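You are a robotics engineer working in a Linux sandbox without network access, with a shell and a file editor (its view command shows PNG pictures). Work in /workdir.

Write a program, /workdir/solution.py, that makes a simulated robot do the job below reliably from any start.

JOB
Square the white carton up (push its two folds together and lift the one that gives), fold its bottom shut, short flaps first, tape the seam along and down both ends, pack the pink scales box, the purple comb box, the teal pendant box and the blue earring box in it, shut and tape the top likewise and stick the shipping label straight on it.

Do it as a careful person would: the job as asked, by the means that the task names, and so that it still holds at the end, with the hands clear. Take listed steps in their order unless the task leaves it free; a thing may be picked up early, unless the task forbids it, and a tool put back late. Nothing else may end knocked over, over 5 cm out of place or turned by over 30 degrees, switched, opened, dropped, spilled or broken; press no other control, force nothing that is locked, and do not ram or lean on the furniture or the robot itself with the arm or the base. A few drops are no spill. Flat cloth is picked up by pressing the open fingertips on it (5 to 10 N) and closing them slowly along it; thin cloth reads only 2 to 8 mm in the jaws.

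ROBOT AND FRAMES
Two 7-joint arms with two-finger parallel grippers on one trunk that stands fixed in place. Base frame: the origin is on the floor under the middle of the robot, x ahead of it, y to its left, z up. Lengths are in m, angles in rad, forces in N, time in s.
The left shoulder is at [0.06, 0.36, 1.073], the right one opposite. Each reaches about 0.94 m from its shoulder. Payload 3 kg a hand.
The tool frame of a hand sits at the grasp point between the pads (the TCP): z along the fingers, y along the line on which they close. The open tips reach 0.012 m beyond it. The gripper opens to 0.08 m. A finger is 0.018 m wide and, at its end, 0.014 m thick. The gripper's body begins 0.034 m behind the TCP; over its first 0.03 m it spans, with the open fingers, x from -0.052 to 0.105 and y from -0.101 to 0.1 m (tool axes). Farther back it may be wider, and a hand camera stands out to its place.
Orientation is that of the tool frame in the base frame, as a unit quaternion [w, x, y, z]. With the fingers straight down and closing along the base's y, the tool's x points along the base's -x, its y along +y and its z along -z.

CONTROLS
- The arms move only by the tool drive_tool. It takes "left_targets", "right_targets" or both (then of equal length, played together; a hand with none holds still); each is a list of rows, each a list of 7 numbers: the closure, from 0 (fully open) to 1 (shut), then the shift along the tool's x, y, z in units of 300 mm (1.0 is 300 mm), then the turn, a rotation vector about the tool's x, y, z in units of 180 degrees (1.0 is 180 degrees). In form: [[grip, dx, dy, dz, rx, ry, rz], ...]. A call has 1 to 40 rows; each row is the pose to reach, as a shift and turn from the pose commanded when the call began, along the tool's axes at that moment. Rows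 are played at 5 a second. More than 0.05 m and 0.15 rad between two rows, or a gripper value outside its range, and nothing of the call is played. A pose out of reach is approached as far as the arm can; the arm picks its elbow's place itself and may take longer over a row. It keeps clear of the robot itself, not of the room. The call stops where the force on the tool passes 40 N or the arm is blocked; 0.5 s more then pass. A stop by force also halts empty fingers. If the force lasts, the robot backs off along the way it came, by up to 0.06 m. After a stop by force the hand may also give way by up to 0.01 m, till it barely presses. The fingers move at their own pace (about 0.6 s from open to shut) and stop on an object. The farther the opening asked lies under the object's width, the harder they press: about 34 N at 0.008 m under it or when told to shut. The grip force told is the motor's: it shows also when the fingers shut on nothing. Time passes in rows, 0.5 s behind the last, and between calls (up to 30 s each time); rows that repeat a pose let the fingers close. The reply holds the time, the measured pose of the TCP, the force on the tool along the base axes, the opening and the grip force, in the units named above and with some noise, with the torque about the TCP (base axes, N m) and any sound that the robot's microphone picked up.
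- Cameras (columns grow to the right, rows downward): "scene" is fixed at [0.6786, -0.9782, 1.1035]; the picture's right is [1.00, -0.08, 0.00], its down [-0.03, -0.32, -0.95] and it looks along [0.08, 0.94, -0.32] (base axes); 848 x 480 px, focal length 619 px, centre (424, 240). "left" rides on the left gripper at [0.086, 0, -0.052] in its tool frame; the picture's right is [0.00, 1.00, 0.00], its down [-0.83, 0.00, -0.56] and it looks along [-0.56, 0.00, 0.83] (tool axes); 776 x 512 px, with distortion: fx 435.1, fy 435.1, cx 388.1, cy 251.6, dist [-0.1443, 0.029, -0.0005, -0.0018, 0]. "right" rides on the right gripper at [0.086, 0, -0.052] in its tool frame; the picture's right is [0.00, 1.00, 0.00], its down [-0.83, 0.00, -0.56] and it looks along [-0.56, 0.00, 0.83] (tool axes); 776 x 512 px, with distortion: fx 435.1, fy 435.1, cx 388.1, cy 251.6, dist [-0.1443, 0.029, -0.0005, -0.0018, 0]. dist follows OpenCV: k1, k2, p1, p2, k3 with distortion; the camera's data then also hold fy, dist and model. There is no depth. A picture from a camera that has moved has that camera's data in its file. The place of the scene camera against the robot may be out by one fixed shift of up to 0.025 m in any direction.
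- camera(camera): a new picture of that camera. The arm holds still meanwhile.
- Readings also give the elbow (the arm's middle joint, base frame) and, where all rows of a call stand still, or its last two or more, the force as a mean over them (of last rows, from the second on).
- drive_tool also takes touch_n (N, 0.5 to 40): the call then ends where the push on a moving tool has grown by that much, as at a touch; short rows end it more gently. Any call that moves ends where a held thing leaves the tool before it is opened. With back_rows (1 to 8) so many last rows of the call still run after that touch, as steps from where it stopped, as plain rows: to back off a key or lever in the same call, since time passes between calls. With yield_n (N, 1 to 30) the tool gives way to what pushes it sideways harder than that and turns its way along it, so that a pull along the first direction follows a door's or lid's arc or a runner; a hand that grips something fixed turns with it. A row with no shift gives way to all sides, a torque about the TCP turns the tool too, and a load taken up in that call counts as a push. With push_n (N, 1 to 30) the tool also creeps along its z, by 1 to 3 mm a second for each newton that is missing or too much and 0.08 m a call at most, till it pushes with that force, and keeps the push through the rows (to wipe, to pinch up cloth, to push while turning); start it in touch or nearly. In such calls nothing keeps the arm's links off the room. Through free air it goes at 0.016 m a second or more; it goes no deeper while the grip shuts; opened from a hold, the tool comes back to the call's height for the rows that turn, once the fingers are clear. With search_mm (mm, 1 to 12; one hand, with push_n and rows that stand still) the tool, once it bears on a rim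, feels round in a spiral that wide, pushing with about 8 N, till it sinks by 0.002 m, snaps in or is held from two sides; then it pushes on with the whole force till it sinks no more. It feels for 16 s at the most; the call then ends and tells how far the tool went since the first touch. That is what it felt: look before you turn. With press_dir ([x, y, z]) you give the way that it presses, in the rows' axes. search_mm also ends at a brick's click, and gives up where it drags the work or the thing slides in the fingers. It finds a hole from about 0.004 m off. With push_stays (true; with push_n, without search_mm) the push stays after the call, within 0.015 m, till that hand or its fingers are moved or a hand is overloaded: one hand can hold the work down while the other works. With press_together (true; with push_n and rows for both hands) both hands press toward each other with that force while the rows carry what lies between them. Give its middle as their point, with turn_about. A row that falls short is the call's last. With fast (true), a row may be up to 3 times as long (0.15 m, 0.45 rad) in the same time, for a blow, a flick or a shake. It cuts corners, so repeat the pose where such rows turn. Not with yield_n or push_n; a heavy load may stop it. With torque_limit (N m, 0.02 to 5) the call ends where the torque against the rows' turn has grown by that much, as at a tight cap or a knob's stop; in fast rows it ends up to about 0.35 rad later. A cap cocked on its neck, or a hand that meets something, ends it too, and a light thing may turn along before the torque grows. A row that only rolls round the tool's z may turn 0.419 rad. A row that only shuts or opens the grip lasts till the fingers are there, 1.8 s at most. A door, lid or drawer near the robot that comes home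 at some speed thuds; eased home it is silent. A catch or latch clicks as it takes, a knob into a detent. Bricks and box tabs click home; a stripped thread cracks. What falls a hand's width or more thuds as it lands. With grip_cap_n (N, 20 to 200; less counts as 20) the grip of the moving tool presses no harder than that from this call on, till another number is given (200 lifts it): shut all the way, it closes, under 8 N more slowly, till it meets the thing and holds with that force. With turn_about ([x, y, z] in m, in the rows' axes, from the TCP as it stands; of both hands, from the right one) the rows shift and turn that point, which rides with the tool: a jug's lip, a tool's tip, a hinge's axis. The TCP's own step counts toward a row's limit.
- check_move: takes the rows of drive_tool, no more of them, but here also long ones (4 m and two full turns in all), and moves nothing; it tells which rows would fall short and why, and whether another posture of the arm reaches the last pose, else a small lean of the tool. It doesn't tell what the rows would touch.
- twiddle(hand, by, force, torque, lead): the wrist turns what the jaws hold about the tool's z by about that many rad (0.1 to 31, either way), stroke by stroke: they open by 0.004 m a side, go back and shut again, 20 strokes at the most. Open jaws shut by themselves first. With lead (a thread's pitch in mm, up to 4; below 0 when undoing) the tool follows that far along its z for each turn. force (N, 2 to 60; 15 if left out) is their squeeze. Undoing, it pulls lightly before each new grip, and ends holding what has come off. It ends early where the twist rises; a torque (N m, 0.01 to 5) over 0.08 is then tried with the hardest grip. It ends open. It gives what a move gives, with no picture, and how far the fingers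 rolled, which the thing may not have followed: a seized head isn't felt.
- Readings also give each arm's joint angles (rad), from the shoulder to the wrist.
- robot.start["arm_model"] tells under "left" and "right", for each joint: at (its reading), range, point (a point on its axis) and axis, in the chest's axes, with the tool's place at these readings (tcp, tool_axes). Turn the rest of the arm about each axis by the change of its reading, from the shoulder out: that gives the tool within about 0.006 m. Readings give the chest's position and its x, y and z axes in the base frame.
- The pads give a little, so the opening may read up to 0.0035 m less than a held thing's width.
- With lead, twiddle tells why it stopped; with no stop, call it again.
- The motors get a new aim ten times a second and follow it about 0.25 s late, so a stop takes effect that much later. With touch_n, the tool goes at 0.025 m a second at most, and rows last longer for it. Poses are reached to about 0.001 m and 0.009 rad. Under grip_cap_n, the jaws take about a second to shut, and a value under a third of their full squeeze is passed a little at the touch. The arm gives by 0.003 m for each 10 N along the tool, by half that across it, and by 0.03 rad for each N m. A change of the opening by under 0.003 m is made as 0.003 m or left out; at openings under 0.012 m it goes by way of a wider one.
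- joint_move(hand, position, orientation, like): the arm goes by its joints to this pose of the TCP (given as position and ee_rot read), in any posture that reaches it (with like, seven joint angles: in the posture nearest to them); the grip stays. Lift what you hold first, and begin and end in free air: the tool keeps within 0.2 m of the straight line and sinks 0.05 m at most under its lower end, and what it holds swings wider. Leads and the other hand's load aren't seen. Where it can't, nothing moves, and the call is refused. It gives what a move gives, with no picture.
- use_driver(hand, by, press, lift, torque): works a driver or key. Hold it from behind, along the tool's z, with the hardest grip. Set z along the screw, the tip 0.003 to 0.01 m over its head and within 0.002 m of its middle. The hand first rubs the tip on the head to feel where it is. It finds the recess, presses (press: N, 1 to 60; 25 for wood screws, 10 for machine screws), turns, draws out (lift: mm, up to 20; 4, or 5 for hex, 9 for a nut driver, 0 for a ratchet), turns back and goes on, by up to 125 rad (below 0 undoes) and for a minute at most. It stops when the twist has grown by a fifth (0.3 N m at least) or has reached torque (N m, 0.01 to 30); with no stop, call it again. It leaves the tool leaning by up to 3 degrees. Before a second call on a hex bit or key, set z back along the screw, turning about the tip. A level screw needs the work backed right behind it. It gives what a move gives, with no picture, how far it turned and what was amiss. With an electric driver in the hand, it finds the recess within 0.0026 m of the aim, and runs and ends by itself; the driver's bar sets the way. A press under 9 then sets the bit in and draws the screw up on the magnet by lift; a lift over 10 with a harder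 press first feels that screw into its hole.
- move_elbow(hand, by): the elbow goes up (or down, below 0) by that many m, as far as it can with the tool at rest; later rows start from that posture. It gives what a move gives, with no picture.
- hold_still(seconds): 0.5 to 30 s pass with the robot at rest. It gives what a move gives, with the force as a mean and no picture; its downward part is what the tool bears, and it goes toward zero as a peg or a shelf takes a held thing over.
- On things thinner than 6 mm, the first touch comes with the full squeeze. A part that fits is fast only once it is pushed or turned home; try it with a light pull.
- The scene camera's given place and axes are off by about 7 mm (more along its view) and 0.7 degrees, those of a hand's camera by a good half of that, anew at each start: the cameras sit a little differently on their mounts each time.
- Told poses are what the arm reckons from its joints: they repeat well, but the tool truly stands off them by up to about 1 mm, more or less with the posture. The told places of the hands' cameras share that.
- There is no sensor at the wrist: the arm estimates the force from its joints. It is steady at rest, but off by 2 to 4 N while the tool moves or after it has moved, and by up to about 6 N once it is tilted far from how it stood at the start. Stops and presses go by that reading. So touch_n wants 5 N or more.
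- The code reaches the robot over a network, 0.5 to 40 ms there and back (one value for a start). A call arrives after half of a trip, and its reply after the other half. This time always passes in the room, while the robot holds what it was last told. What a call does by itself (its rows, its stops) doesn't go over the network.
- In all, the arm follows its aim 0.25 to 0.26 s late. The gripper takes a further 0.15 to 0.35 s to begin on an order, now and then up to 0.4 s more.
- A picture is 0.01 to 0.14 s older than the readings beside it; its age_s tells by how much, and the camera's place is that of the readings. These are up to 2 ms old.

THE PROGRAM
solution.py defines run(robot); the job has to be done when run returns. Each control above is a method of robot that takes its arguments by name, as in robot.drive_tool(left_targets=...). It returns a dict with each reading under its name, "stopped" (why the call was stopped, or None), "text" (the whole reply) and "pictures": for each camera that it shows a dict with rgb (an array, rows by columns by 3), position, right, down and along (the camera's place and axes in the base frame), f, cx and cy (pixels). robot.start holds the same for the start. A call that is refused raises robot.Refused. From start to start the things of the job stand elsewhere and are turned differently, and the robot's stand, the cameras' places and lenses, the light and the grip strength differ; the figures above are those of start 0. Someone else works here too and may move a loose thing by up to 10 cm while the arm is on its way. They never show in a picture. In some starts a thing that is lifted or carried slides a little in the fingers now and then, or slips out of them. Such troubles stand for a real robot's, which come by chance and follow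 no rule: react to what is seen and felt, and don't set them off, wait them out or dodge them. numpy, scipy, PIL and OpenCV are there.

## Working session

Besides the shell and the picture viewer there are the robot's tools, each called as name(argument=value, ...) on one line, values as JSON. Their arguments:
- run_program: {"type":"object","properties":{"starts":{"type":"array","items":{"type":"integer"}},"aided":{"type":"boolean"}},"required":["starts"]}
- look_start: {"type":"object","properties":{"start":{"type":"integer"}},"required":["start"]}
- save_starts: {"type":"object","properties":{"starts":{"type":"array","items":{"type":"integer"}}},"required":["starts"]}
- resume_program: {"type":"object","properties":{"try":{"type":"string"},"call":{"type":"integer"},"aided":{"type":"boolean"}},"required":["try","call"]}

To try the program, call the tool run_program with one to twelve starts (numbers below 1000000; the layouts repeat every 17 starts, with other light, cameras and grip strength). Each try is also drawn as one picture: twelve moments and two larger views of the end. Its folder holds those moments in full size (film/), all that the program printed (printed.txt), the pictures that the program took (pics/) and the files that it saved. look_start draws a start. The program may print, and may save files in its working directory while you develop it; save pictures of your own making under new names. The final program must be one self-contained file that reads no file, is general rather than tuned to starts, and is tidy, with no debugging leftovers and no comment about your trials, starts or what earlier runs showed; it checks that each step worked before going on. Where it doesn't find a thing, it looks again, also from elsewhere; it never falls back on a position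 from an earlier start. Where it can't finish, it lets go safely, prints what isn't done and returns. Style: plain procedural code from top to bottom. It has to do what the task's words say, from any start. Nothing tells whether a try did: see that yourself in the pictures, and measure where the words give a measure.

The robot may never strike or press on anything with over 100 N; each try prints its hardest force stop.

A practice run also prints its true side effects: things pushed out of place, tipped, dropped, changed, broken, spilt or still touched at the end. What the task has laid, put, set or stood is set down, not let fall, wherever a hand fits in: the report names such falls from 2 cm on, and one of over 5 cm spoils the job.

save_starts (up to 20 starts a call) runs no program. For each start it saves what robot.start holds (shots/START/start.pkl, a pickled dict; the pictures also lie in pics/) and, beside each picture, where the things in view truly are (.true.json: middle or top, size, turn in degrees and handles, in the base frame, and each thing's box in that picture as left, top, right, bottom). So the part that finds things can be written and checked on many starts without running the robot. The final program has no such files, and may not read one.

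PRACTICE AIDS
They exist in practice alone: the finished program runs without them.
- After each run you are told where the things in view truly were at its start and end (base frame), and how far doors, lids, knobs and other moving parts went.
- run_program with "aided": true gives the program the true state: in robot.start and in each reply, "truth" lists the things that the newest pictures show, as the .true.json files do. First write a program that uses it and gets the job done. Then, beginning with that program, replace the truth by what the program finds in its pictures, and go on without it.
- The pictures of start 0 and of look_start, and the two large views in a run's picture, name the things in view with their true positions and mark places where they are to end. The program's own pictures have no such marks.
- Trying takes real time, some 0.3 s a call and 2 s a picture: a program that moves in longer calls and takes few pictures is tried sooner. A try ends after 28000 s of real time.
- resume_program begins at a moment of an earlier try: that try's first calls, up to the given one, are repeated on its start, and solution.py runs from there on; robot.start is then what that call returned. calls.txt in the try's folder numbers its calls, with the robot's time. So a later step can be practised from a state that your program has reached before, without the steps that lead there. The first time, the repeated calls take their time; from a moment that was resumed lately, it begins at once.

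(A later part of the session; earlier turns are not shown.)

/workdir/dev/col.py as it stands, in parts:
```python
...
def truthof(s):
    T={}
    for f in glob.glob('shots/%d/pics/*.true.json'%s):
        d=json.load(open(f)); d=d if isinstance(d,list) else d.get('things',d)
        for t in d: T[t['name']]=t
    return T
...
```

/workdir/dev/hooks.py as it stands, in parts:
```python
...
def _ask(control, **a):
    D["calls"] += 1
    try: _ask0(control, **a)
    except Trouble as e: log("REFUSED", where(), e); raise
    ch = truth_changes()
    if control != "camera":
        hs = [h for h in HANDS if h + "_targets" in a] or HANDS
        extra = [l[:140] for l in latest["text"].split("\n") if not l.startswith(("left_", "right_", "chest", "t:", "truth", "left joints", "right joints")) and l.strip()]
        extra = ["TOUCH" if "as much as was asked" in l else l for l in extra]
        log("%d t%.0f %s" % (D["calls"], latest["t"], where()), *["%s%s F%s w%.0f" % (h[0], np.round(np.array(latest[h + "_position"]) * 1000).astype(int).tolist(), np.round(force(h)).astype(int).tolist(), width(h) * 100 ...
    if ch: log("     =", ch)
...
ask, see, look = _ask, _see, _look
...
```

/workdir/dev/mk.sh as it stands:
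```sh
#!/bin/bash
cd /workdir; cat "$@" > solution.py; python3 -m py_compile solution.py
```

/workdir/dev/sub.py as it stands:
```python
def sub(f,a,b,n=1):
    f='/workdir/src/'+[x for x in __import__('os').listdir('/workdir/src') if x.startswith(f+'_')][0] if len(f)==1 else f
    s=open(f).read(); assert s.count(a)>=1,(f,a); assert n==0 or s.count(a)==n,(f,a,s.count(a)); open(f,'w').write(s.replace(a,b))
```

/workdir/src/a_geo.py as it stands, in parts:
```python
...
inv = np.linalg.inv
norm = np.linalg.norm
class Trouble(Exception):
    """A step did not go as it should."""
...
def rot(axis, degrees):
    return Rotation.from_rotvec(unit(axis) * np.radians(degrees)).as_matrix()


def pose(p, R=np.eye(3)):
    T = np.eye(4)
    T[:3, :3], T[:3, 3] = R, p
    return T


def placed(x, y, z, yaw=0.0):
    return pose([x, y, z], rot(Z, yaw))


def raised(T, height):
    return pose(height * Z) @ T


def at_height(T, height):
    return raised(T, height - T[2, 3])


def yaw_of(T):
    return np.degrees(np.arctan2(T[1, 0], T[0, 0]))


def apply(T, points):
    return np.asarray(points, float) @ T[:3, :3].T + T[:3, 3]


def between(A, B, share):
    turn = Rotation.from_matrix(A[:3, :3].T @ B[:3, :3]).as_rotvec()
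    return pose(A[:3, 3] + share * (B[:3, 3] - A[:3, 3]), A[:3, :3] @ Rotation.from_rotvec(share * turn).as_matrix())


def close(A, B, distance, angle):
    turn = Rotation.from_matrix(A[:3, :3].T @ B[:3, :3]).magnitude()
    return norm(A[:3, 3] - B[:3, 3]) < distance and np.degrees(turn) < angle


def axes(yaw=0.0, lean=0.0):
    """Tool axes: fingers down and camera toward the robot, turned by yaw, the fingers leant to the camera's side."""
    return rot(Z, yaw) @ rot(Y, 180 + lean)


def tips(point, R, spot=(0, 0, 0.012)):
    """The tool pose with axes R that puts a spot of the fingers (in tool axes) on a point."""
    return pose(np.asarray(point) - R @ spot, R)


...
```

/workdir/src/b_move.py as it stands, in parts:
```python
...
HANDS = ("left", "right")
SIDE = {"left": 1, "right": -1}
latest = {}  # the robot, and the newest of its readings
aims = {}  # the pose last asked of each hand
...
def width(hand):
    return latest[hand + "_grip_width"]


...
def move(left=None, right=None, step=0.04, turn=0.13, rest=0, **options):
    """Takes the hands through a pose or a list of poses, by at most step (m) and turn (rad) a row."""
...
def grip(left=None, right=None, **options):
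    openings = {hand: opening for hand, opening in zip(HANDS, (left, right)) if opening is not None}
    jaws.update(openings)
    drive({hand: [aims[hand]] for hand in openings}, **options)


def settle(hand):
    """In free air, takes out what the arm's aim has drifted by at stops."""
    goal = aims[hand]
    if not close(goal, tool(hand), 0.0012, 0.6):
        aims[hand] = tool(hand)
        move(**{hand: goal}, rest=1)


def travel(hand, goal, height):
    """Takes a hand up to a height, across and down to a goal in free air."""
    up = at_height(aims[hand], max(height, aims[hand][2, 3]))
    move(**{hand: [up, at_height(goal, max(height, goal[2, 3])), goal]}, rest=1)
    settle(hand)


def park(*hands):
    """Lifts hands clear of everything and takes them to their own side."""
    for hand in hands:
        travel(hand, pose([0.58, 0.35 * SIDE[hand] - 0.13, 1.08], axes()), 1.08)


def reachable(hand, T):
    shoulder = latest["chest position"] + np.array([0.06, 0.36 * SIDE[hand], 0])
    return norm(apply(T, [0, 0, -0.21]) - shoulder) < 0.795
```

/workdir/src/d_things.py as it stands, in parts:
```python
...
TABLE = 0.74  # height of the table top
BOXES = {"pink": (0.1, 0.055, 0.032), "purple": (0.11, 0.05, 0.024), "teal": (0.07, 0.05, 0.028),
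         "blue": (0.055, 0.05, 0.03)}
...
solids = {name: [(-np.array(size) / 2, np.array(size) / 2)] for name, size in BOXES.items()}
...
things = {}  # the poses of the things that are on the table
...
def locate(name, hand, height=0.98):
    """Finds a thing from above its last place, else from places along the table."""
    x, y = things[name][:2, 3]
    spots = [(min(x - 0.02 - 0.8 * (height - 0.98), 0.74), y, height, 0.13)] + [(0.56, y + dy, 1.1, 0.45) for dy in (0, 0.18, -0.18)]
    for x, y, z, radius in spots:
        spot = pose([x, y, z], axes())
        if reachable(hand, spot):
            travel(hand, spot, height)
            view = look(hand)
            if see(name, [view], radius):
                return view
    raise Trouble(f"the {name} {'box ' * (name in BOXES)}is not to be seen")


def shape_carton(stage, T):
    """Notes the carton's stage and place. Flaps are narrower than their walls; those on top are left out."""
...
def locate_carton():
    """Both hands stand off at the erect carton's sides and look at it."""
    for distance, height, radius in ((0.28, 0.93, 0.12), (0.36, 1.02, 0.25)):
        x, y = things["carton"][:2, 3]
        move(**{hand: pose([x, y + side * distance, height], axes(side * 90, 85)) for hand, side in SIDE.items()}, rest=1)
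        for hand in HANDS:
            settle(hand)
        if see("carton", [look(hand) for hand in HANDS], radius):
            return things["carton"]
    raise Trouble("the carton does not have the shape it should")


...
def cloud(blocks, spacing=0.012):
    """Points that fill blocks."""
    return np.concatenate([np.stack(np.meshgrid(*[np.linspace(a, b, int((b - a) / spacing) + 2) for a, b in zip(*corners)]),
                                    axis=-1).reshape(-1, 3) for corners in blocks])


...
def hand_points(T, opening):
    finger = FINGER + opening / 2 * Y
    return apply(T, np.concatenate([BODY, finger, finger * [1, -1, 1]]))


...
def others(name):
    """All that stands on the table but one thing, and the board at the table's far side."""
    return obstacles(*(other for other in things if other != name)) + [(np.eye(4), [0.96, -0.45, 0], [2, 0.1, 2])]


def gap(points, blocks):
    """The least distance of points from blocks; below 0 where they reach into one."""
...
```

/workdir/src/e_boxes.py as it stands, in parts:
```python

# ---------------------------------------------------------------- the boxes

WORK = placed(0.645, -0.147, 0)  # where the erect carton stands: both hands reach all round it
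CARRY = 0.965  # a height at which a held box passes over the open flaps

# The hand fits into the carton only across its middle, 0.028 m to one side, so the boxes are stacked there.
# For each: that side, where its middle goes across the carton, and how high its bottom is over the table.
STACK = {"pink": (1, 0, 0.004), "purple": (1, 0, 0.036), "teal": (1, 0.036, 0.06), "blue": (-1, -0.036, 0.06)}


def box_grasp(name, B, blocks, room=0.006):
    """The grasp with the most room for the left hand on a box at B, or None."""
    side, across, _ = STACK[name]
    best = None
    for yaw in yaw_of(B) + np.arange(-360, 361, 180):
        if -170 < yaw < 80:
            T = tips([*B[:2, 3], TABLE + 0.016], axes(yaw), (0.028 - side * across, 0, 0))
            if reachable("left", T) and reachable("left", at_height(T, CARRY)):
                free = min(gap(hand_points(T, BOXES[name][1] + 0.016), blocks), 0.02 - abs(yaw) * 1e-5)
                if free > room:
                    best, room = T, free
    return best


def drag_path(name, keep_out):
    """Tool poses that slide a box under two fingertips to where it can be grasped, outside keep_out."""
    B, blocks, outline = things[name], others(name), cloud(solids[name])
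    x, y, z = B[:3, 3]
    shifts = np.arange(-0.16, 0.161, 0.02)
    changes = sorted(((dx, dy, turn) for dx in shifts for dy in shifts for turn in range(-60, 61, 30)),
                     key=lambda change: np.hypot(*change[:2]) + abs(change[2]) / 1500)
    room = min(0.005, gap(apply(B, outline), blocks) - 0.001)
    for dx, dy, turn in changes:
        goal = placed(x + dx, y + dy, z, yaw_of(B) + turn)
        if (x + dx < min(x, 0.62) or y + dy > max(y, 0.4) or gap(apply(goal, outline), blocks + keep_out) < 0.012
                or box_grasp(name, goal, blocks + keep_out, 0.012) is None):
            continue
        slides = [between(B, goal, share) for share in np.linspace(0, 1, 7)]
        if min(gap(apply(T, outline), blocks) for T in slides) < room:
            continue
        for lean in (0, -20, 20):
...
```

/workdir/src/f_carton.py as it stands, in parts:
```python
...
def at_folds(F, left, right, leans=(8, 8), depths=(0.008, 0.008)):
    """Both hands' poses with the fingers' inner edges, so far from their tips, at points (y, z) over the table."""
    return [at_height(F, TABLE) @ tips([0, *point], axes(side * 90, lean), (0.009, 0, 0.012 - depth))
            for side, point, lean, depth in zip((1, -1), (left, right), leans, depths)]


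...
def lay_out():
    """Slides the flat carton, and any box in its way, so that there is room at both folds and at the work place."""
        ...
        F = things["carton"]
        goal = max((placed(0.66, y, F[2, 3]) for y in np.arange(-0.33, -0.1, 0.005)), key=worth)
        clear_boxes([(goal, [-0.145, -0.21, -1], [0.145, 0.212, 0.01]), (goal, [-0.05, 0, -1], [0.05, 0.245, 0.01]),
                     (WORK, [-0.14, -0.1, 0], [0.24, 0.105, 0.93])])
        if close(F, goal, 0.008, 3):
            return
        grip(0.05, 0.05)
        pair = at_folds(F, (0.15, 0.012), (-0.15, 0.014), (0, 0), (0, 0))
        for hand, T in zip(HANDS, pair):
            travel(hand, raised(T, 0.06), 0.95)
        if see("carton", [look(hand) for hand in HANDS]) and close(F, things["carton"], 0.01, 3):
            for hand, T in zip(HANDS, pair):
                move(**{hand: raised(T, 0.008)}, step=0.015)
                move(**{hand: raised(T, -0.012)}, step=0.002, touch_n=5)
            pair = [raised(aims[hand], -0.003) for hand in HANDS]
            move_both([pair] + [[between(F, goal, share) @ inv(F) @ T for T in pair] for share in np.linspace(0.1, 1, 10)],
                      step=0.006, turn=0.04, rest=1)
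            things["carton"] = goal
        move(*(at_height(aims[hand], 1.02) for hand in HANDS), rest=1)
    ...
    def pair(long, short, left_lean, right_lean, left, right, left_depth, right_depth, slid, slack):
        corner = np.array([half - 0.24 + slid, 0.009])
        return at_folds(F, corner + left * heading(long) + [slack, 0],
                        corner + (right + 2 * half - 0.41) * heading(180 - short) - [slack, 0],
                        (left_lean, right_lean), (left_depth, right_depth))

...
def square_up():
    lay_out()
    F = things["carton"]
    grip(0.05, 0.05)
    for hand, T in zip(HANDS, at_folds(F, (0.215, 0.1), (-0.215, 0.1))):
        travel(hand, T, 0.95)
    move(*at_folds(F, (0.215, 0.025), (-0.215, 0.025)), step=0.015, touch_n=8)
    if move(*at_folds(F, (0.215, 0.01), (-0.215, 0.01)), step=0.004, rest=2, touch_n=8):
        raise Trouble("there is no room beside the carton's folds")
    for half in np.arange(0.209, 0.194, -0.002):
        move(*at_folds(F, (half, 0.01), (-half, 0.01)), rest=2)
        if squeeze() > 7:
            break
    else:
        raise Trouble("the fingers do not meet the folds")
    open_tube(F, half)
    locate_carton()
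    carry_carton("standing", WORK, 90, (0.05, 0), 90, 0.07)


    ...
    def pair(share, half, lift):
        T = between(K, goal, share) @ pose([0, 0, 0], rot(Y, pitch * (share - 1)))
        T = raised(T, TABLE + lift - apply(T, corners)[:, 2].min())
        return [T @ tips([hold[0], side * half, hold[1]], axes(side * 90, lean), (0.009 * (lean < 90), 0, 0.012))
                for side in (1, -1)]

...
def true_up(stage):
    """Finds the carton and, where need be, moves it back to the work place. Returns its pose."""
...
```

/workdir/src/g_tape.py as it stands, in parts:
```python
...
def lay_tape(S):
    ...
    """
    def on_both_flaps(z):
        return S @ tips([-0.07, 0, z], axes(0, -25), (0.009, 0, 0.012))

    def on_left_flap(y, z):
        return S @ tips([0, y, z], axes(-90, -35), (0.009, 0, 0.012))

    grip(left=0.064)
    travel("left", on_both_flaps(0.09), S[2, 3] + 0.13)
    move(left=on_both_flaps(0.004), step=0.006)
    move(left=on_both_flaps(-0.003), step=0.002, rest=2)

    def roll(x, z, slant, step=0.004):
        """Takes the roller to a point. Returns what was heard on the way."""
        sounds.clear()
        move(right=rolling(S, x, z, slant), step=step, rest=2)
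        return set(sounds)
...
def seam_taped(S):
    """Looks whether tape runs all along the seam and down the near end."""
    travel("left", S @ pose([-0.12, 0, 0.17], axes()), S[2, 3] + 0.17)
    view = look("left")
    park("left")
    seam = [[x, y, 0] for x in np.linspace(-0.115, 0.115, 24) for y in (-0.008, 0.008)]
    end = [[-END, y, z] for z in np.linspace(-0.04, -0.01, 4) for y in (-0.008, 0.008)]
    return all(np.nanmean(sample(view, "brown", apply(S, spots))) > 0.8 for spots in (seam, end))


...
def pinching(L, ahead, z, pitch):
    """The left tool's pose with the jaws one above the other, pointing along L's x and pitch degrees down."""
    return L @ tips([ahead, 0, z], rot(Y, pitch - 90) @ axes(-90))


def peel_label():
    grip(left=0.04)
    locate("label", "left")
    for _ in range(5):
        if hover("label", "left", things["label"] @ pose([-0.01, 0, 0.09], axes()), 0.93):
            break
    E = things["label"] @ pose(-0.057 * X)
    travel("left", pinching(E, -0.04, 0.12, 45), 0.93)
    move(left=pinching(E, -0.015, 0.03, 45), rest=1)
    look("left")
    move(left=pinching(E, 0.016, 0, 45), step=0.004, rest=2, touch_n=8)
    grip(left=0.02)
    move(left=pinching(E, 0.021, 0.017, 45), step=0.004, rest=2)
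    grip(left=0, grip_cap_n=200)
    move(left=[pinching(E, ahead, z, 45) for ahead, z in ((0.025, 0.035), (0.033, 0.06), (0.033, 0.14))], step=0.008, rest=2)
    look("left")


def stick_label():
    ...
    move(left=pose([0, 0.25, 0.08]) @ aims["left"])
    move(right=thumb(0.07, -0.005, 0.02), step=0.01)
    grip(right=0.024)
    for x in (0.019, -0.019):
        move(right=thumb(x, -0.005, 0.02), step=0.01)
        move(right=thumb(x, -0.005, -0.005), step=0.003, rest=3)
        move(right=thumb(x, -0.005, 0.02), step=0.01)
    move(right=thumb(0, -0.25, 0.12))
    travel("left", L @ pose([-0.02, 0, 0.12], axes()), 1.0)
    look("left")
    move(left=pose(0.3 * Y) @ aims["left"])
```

```bash
cd /workdir && PYTHONPATH=dev python3 - <<'E'
from sub import sub
import re
sub('b','''def travel(hand, goal, height):
    """Takes a hand up to a height, across and down to a goal in free air."""
    up = at_height(aims[hand], max(height, aims[hand][2, 3]))
    move(**{hand: [up, at_height(goal, max(height, goal[2, 3])), goal]}, rest=1)
    settle(hand)
''','''def travel(height, **goals):
    """Takes hands up to a height, across and down to their goals in free air."""
    move(**{hand: [at_height(T, max(height, T[2, 3])) for T in (aims[hand], goal)] + [goal]
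            for hand, goal in goals.items()}, rest=1)
    for hand in goals:
        settle(hand)
''')
sub('b','travel(hand, pose([0.58, 0.35 * SIDE[hand] - 0.13, 1.08], axes()), 1.08)','travel(1.08, **{hand: pose([0.58, 0.35 * SIDE[hand] - 0.13, 1.08], axes())})')
sub('d','travel(hand, spot, height)','travel(height, **{hand: spot})')
sub('d','''        move(**{hand: pose([x, y + side * distance, height], axes(side * 90, 85)) for hand, side in SIDE.items()}, rest=1)
        for hand in HANDS:
            settle(hand)
''','''        travel(0, **{hand: pose([x, y + side * distance, height], axes(side * 90, 85)) for hand, side in SIDE.items()})
''')
sub('f','''        for hand, T in zip(HANDS, pair):
            travel(hand, raised(T, 0.06), 0.95)
''','''        travel(0.95, left=raised(pair[0], 0.06), right=raised(pair[1], 0.06))
''')
sub('f','''    for hand, T in zip(HANDS, at_folds(F, (0.215, 0.1), (-0.215, 0.1))):
        travel(hand, T, 0.95)
''','''    travel(0.95, **dict(zip(HANDS, at_folds(F, (0.215, 0.1), (-0.215, 0.1)))))
''')
sub('g','travel("left", on_both_flaps(0.09), S[2, 3] + 0.13)','travel(S[2, 3] + 0.13, left=on_both_flaps(0.09))')
sub('g','travel("left", S @ pose([-0.12, 0, 0.17], axes()), S[2, 3] + 0.17)','travel(S[2, 3] + 0.17, left=S @ pose([-0.12, 0, 0.17], axes()))')
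sub('g','travel("left", pinching(E, -0.04, 0.12, 45), 0.93)','travel(0.93, left=pinching(E, -0.04, 0.12, 45))')
sub('g','travel("left", L @ pose([-0.02, 0, 0.12], axes()), 1.0)','travel(1.0, left=L @ pose([-0.02, 0, 0.12], axes()))')
open('src/e_boxes.py','w').write('''

# ---------------------------------------------------------------- the boxes

WORK = placed(0.645, -0.147, 0)  # where the erect carton stands: both hands reach all round it
CARRY = 0.965  # a height at which a held box passes over the open flaps

# The hand fits into the carton only across its middle, 0.028 m to one side, so the boxes are stacked there.
# For each: that side, where its middle goes across the carton, and how high its bottom is over the table.
STACK = {"pink": (-1, 0, 0.004), "purple": (-1, 0, 0.036), "teal": (-1, -0.036, 0.06), "blue": (1, 0.036, 0.06)}


def box_grasp(name, B, blocks, room=0.006):
    """The grasp with the most room for the left hand on a box at B, or None. The wrist keeps off the open flaps."""
    side, across, _ = STACK[name]
    best = None
    for yaw in yaw_of(B) + np.arange(-360, 361, 180):
        T = tips([*B[:2, 3], TABLE + BOXES[name][2] - 0.008], axes(yaw), (0.028 - side * across, 0, 0))
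        if -170 < yaw < 70 and T[1, 3] > WORK[1, 3] + 0.19 and reachable("left", T) and reachable("left", at_height(T, CARRY)):
            free = min(gap(hand_points(T, BOXES[name][1] + 0.016), blocks), 0.02 - abs(yaw + 30) * 1e-5)
            if free > room:
                best, room = T, free
    return best


def drag_path(name, keep_out, to_grasp):
    """Tool poses that slide a box under two fingertips out of keep_out and, if asked, to where it can be grasped."""
    B, blocks, outline = things[name], others(name), cloud(solids[name])
    x, y, z = B[:3, 3]
    shifts = np.arange(-0.2, 0.201, 0.02)
    changes = sorted(((dx, dy, turn) for dx in shifts for dy in shifts for turn in range(-60, 61, 30)),
                     key=lambda change: np.hypot(*change[:2]) + abs(change[2]) / 1500)
    room = min(0.005, gap(apply(B, outline), blocks) - 0.001)
    for dx, dy, turn in changes:
        goal = placed(x + dx, y + dy, z, yaw_of(B) + turn)
        if (x + dx < min(x, 0.62) or y + dy > max(y, 0.4) or gap(apply(goal, outline), blocks + keep_out) < 0.012
                or (to_grasp and box_grasp(name, goal, blocks + keep_out, 0.012) is None)):
            continue
        slides = [between(B, goal, share) for share in np.linspace(0, 1, 9)]
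        if any(gap(apply(T, outline), blocks) < room for T in slides):
            continue
        for lean in (0, -20, 20):
            for yaw in (0, -30, 30, -60, 60, -90, -120):
                spot = tips([x, y, TABLE + BOXES[name][2]], axes(yaw, lean), (-0.009 * np.sign(lean), 0, 0.012))
                path = [T @ inv(B) @ spot for T in slides]
                if yaw + turn < 70 and all(reachable("left", T) and gap(hand_points(T, 0.02), blocks) > 0.008
                                           for T in [raised(spot, 0.05), *path]):
                    return path
    return None


def next_drag(name, keep_out, to_grasp):
    """The box to slide, and its path: the given box if it can go, else the nearest one that can make way for it."""
    for wanted in {True, to_grasp}.__reversed__() if False else sorted({True, to_grasp}, reverse=True):
        path = drag_path(name, keep_out, wanted)
        if path:
            return name, path
    around = [(pose(things[name][:3, 3]), [-0.11, -0.2, -1], [0.11, 0.16, 0.005])]
    for other in sorted(set(BOXES) & set(things) - {name}, key=lambda other: norm((things[other] - things[name])[:2, 3])):
        path = gap(apply(things[other], cloud(solids[other])), around) < 0 and drag_path(other, keep_out + around, False)
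        if path:
            return other, path
    raise Trouble(f"there is no room to take the {name} box")


def hover(name, hand, T, height):
    """Goes to T and looks again. True if the thing is still about where it was."""
    before = things[name]
    travel(height, **{hand: T})
    if see(name, [look(hand)]):
        return close(before, things[name], 0.008, 8)
    move(**{hand: at_height(T, height)})
    locate(name, hand, height)
    return False


def drag_box(name, path):
    before = things[name]
    grip(left=0.02)
    if not hover(name, "left", raised(path[0], 0.04), CARRY):
        return
    path = [pose(things[name][:3, 3] - before[:3, 3]) @ T for T in path]
    move(left=raised(path[0], 0.01), step=0.01, touch_n=6)
    if move(left=raised(path[0], -0.006), step=0.002, touch_n=5):
        height = aims["left"][2, 3] - 0.0025
        move(left=[at_height(T, height) for T in path], step=0.008, turn=0.06, rest=1)
        things[name] = path[-1] @ inv(path[0]) @ things[name]
    move(left=raised(aims["left"], 0.05))
    locate(name, "left")


def clear_boxes(keep_out):
    """Slides the boxes out of the given blocks."""
    for _ in range(12):
        gaps = {name: gap(apply(things[name], cloud(solids[name])), keep_out) for name in BOXES}
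        name = min(gaps, key=gaps.get)
        if gaps[name] > 0:
            return
        drag_box(*next_drag(name, keep_out, False))
    raise Trouble("the boxes are in the carton's way")


def pick_box(name):
    view = locate(name, "left")
    for other in set(BOXES) & set(things) - {name}:
        see(other, [view])
    for _ in range(10):
        grasp = box_grasp(name, things[name], others(name))
        if grasp is None:
            drag_box(*next_drag(name, [], True))
            continue
        before = things[name]
        grip(left=BOXES[name][1] + 0.016)
        if not hover(name, "left", raised(grasp, 0.045), CARRY):
            continue
        grasp = things[name] @ inv(before) @ grasp
        ask("move_elbow", hand="left", by=0.2)
        move(left=raised(grasp, 0.035))
        if not move(left=grasp, step=0.004, rest=1, touch_n=6):
            grip(left=0, grip_cap_n=200)
            if abs(width("left") - BOXES[name][1]) < 0.007:
                return
            grip(left=0.07)
        locate(name, "left")
    raise Trouble(f"the {name} box could not be grasped")


def stow_box(name):
    """Carries the held box into the carton and sets it on the stack. On the floor, a tilt keeps the wrist off the near flap."""
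    side, across, bottom = STACK[name]
    tilt = 6 if bottom < 0.01 else 0
    for _ in range(4):
        K = at_height(things["carton"], TABLE + bottom)
        place = K @ pose([-0.001 * tilt, side * 0.028, BOXES[name][2] - 0.008 + 0.0005 * tilt], rot(Y, tilt) @ axes(side * 90))
        travel(CARRY, left=at_height(place, CARRY))
        if not move(left=raised(place, 0.012), step=0.005, touch_n=9):
            break
        # The camera is the first part to come down on a flap's edge; the hand's back meets the other flap later.
        way = -side if aims["left"][2, 3] > TABLE + 0.148 else side
        things["carton"] = things["carton"] @ pose(0.005 * way * Y)
    else:
        raise Trouble("the hand does not fit into the carton")
    move(left=raised(place, -0.002), step=0.002, touch_n=5)
    grip(left=width("left") + 0.012)
    move(left=at_height(place, CARRY), step=0.02, rest=1)
    things[name] = K @ placed(0, across, BOXES[name][2] / 2, 90)
    if not see(name, [look("left")], 0.04):
        raise Trouble(f"the {name} box is not where it was put")


def pack_boxes():
    true_up("open")
    park("right")
    for name in BOXES:
        for _ in range(6):
            try:
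                pick_box(name)
                stow_box(name)
                break
            except Slipped:
                things[name] = placed(*aims["left"][:2, 3], TABLE + BOXES[name][2] / 2)
                grip(left=0.07)
        else:
            raise Trouble(f"the {name} box keeps slipping")
        del things[name]
'''.replace('{True, to_grasp}.__reversed__() if False else ',''))
sub('/workdir/dev/hooks.py','''"%s%s F%s w%.0f" % (h[0],''','''"%s%s F%s w%.0f" % (h[0],''')
E
cat > dev/plan.py <<'E'
from vt import *
NM={"pink": "pink scales box", "purple": "purple comb box", "teal": "teal pendant box", "blue": "blue earring box", "gun": "teal tape gun", "label": "shipping label"}
import vt
latest['chest position']=np.array([0,0,1.073])
def setup(s):
    T={}
    for k in (s,s+17,s+34):
        if k<37: T={**truthof(k),**T}
    things.clear(); c=T['white carton']; shape_carton('flat',placed(*c['centre'],c['yaw']+90)@pose([0,-.085,0]))
    for k,n in NM.items(): things[k]=placed(*T[n]['centre'],T[n]['yaw']+90*(k=='label'))
def fake(name,path):
    a=things[name]; things[name]=path[-1]@inv(path[0])@a; print('  drag',name,a[:2,3].round(2),'->',things[name][:2,3].round(2),'%.0f'%(yaw_of(things[name])-yaw_of(a)),'%.1fs'%(time.time()-t0))
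vt.drag_box=fake
class Done(Exception): pass
def g(*a,**k): raise Done
vt.grip=g
if __name__=='__main__':
  for s in (map(int,sys.argv[1:]) if sys.argv[1:] else range(17)):
    setup(s); t0=time.time(); print('layout',s,'carton',things['carton'][:2,3].round(3),'label',things['label'][:2,3].round(2),round(yaw_of(things['label'])),'gun',things['gun'][:2,3].round(2))
    try:
        try: lay_out()
        except Done as e:
            tb=e.__traceback__
            while tb.tb_frame.f_code.co_name!='lay_out': tb=tb.tb_next
            L=tb.tb_frame.f_locals; print('  goal',L['goal'][:2,3],'worth %.3f'%L['worth'](L['goal']))
        shape_carton('open',WORK); print('  --')
        for n in BOXES:
            for i in range(8):
                if box_grasp(n,things[n],others(n)) is not None: break
                fake(*next_drag(n,[],True))
            else: print('  LOOP',n)
            del things[n]
    except Trouble as e: print('  TROUBLE',e)
E
cd dev && time python3 plan.py
```

```text
Traceback (most recent call last):
  File "/workdir/dev/plan.py", line 19, in <module>
    setup(s); t0=time.time(); print('layout',s,'carton',things['carton'][:2,3].round(3),'label',things['label'][:2,3].round(2),round(yaw_of(things['label'])),'gun',things['gun'][:2,3].round(2))
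    ~~~~~^^^
  File "/workdir/dev/plan.py", line 10, in setup
    for k,n in NM.items(): things[k]=placed(*T[n]['centre'],T[n]['yaw']+90*(k=='label'))
                                             ~^^^
KeyError: 'teal tape gun'

real	0m0.451s
user	0m0.556s
sys	0m0.051s
```

```bash
cd /workdir && cat dev/lay.py | head -30; python3 - <<'E'
import sys; sys.path.insert(0,'dev')
from col import truthof
for s in range(37):
    T=truthof(s); print(s,[k.split()[0]+'?' for k in ("pink scales box","purple comb box","teal pendant box","blue earring box","teal tape gun","shipping label") if k not in T],end='; ')
E
```

```text
import json,glob,numpy as np
L={}
for s in range(17):
    T={}
    for f in glob.glob('/workdir/shots/%d/pics/*.true.json'%s):
        d=json.load(open(f)); d=d if isinstance(d,list) else d.get('things',d)
        for t in d: T[t['name']]=t
    L[s]=T
if __name__=='__main__':
    for s,T in L.items():
        print(s,*['%s(%.2f,%.2f,%d)'%(k.split()[0][:3] if 'gun' not in k else 'GUN',*T[k]['centre'][:2],T[k]['yaw']) for k in ['white carton','pink scales box','purple comb box','teal pendant box','blue earring box','shipping label','teal tape gun'] if k in T])
0 ['teal?']; 1 ['teal?']; 2 ['teal?']; 3 ['teal?']; 4 ['teal?']; 5 ['teal?']; 6 ['teal?']; 7 ['teal?']; 8 ['teal?']; 9 ['teal?']; 10 ['teal?']; 11 ['teal?']; 12 ['teal?']; 13 ['teal?']; 14 ['teal?']; 15 ['teal?']; 16 ['teal?']; 17 ['teal?']; 18 ['teal?']; 19 ['teal?']; 20 ['teal?']; 21 ['teal?']; 22 ['teal?']; 23 ['teal?']; 24 ['teal?']; 25 ['teal?']; 26 ['teal?']; 27 ['teal?']; 28 ['teal?']; 29 ['teal?']; 30 ['teal?']; 31 ['teal?']; 32 ['teal?']; 33 ['teal?']; 34 ['teal?']; 35 ['teal?']; 36 ['teal?']; 
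```

```bash
cd /workdir && ls && cat src/mk.sh && wc -l src/*.py
```

```text
__pycache__
ck.pkl
dev
log.txt
pics
runs
shots
solution.py
src
start0
#!/bin/bash
# mk.sh: final build. mk.sh dev [LAST] [extra.py]: with hooks
cd /workdir; cat src/[a-h]_*.py > solution.py
if [ "$1" = dev ]; then cat dev/hooks.py >> solution.py; echo "LAST, SCENE = ${2:-99}, True" >> solution.py; [ -n "$3" ] && cat $3 >> solution.py; fi
python3 -c "import solution" && wc -l solution.py
   89 src/a_geo.py
  106 src/b_move.py
  158 src/c_vis.py
  144 src/d_things.py
  165 src/e_boxes.py
  206 src/f_carton.py
  199 src/g_tape.py
   26 src/h_run.py
 1093 total
```

```bash
cd /workdir && cat src/a_geo.py src/b_move.py
```

```text
"""Squares a flat carton up, shuts and tapes its bottom, packs four boxes, shuts and tapes its top and labels it.

Lengths are in m and forces in N; angles are in degrees unless said otherwise. Poses are 4 x 4 matrices.
"""
import cv2
import numpy as np
from scipy.ndimage import map_coordinates
from scipy.optimize import minimize
from scipy.spatial.transform import Rotation

X, Y, Z = np.eye(3)
inv = np.linalg.inv
norm = np.linalg.norm


class Trouble(Exception):
    """A step did not go as it should."""


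class Slipped(Trouble):
    """What a hand held has left its fingers."""


# ---------------------------------------------------------------- geometry

def unit(v):
    return np.asarray(v, float) / norm(v)


def rot(axis, degrees):
    return Rotation.from_rotvec(unit(axis) * np.radians(degrees)).as_matrix()


def pose(p, R=np.eye(3)):
    T = np.eye(4)
    T[:3, :3], T[:3, 3] = R, p
    return T


def placed(x, y, z, yaw=0.0):
    return pose([x, y, z], rot(Z, yaw))


def raised(T, height):
    return pose(height * Z) @ T


def at_height(T, height):
    return raised(T, height - T[2, 3])


def yaw_of(T):
    return np.degrees(np.arctan2(T[1, 0], T[0, 0]))


def apply(T, points):
    return np.asarray(points, float) @ T[:3, :3].T + T[:3, 3]


def between(A, B, share):
    turn = Rotation.from_matrix(A[:3, :3].T @ B[:3, :3]).as_rotvec()
    return pose(A[:3, 3] + share * (B[:3, 3] - A[:3, 3]), A[:3, :3] @ Rotation.from_rotvec(share * turn).as_matrix())


def close(A, B, distance, angle):
    turn = Rotation.from_matrix(A[:3, :3].T @ B[:3, :3]).magnitude()
    return norm(A[:3, 3] - B[:3, 3]) < distance and np.degrees(turn) < angle


def axes(yaw=0.0, lean=0.0):
    """Tool axes: fingers down and camera toward the robot, turned by yaw, the fingers leant to the camera's side."""
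    return rot(Z, yaw) @ rot(Y, 180 + lean)


def tips(point, R, spot=(0, 0, 0.012)):
    """The tool pose with axes R that puts a spot of the fingers (in tool axes) on a point."""
    return pose(np.asarray(point) - R @ spot, R)


def to_numbers(T):
    """A tool pose as place, tilt from straight down and yaw (rad). Straight lines in these never wind the wrist up."""
    tilt = np.cross(-Z, T[:3, 2])
    tilt *= np.arccos(np.clip(-T[2, 2], -1, 1)) / max(norm(tilt), 1e-9)
    yaw = np.radians(yaw_of(Rotation.from_rotvec(-tilt).as_matrix() @ T[:3, :3] @ axes()))
    return np.r_[T[:3, 3], tilt[:2], (yaw + 3.6) % (2 * np.pi) - 3.6]


def to_pose(numbers):
    return pose(numbers[:3], Rotation.from_rotvec([*numbers[3:5], 0]).as_matrix() @ axes(np.degrees(numbers[5])))


# ---------------------------------------------------------------- moving

HANDS = ("left", "right")
SIDE = {"left": 1, "right": -1}
latest = {}  # the robot, and the newest of its readings
aims = {}  # the pose last asked of each hand
jaws = {}  # the opening last asked of each hand
sounds = []  # what the microphone has picked up


def ask(control, **arguments):
    try:
        latest.update(getattr(latest["robot"], control)(**arguments))
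    except latest["robot"].Refused as refusal:
        raise Trouble(f"the robot refused a move: {refusal}") from None
    for line in latest["text"].splitlines():
        if line.startswith("heard"):
            sounds.extend(line.replace(",", " ").split()[1:])


def tool(hand):
    w, x, y, z = latest[hand + "_ee_rot"]
    return pose(latest[hand + "_position"], Rotation.from_quat([x, y, z, w]).as_matrix())


def force(hand):
    return np.array(latest[hand + "_contact_force"])


def width(hand):
    return latest[hand + "_grip_width"]


def row(hand, T):
    change = inv(aims[hand]) @ T
    turn = Rotation.from_matrix(change[:3, :3]).as_rotvec()
    return np.r_[1 - jaws[hand] / 0.08, change[:3, 3] / 0.3, turn / np.pi].tolist()


def drive(paths, **options):
    """Plays one list of poses for each hand. Returns True if it ended at a touch that was asked for."""
    for first in range(0, max(map(len, paths.values())), 40):
        part = {hand: path[first:first + 40] for hand, path in paths.items()}
        ask("drive_tool", **{hand + "_targets": [row(hand, T) for T in path] for hand, path in part.items()}, **options)
        stop, short = latest["stopped"], "out of reach" in latest["text"]
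        for hand, path in part.items():
            aims[hand] = tool(hand) if stop or short else path[-1]
        if stop and "as much as was asked" in latest["text"]:
            return True
        if stop and "left the tool" in stop:
            raise Slipped("a held thing slipped out of the fingers")
        if stop or (short and not all(close(aims[hand], path[-1], 0.015, 4) for hand, path in part.items())):
            raise Trouble(f"the arm stopped: {stop or 'a pose is out of reach'}")
    return False


def move(left=None, right=None, step=0.04, turn=0.13, rest=0, **options):
    """Takes the hands through a pose or a list of poses, by at most step (m) and turn (rad) a row."""
    goals = {hand: [to_numbers(T) for T in [aims[hand], *np.reshape(goal, (-1, 4, 4))]]
             for hand, goal in zip(HANDS, (left, right)) if goal is not None}
    paths = {hand: [] for hand in goals}
    for k in range(1, max(map(len, goals.values()))):
        legs = {hand: (way[min(k, len(way)) - 1], way[min(k, len(way) - 1)]) for hand, way in goals.items()}
        rows = max(max(norm((b - a)[:3]) / step, (norm((b - a)[3:5]) + abs(b - a)[5]) / turn) for a, b in legs.values())
        for hand, (a, b) in legs.items():
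            paths[hand] += [to_pose(q) for q in np.linspace(a, b, int(rows + 1.999) + (rows < 0.001))[1:]]
    return drive({hand: path + path[-1:] * rest for hand, path in paths.items()}, **options)


def move_both(pairs, **options):
    return move([pair[0] for pair in pairs], [pair[1] for pair in pairs], **options)


def grip(left=None, right=None, **options):
    openings = {hand: opening for hand, opening in zip(HANDS, (left, right)) if opening is not None}
    jaws.update(openings)
    drive({hand: [aims[hand]] for hand in openings}, **options)


def settle(hand):
    """In free air, takes out what the arm's aim has drifted by at stops."""
    goal = aims[hand]
    if not close(goal, tool(hand), 0.0012, 0.6):
        aims[hand] = tool(hand)
        move(**{hand: goal}, rest=1)


def travel(height, **goals):
    """Takes hands up to a height, across and down to their goals in free air."""
    move(**{hand: [at_height(T, max(height, T[2, 3])) for T in (aims[hand], goal)] + [goal]
            for hand, goal in goals.items()}, rest=1)
    for hand in goals:
        settle(hand)


def park(*hands):
    """Lifts hands clear of everything and takes them to their own side."""
    for hand in hands:
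        travel(1.08, **{hand: pose([0.58, 0.35 * SIDE[hand] - 0.13, 1.08], axes())})


def reachable(hand, T):
    shoulder = latest["chest position"] + np.array([0.06, 0.36 * SIDE[hand], 0])
    return norm(apply(T, [0, 0, -0.21]) - shoulder) < 0.795
```

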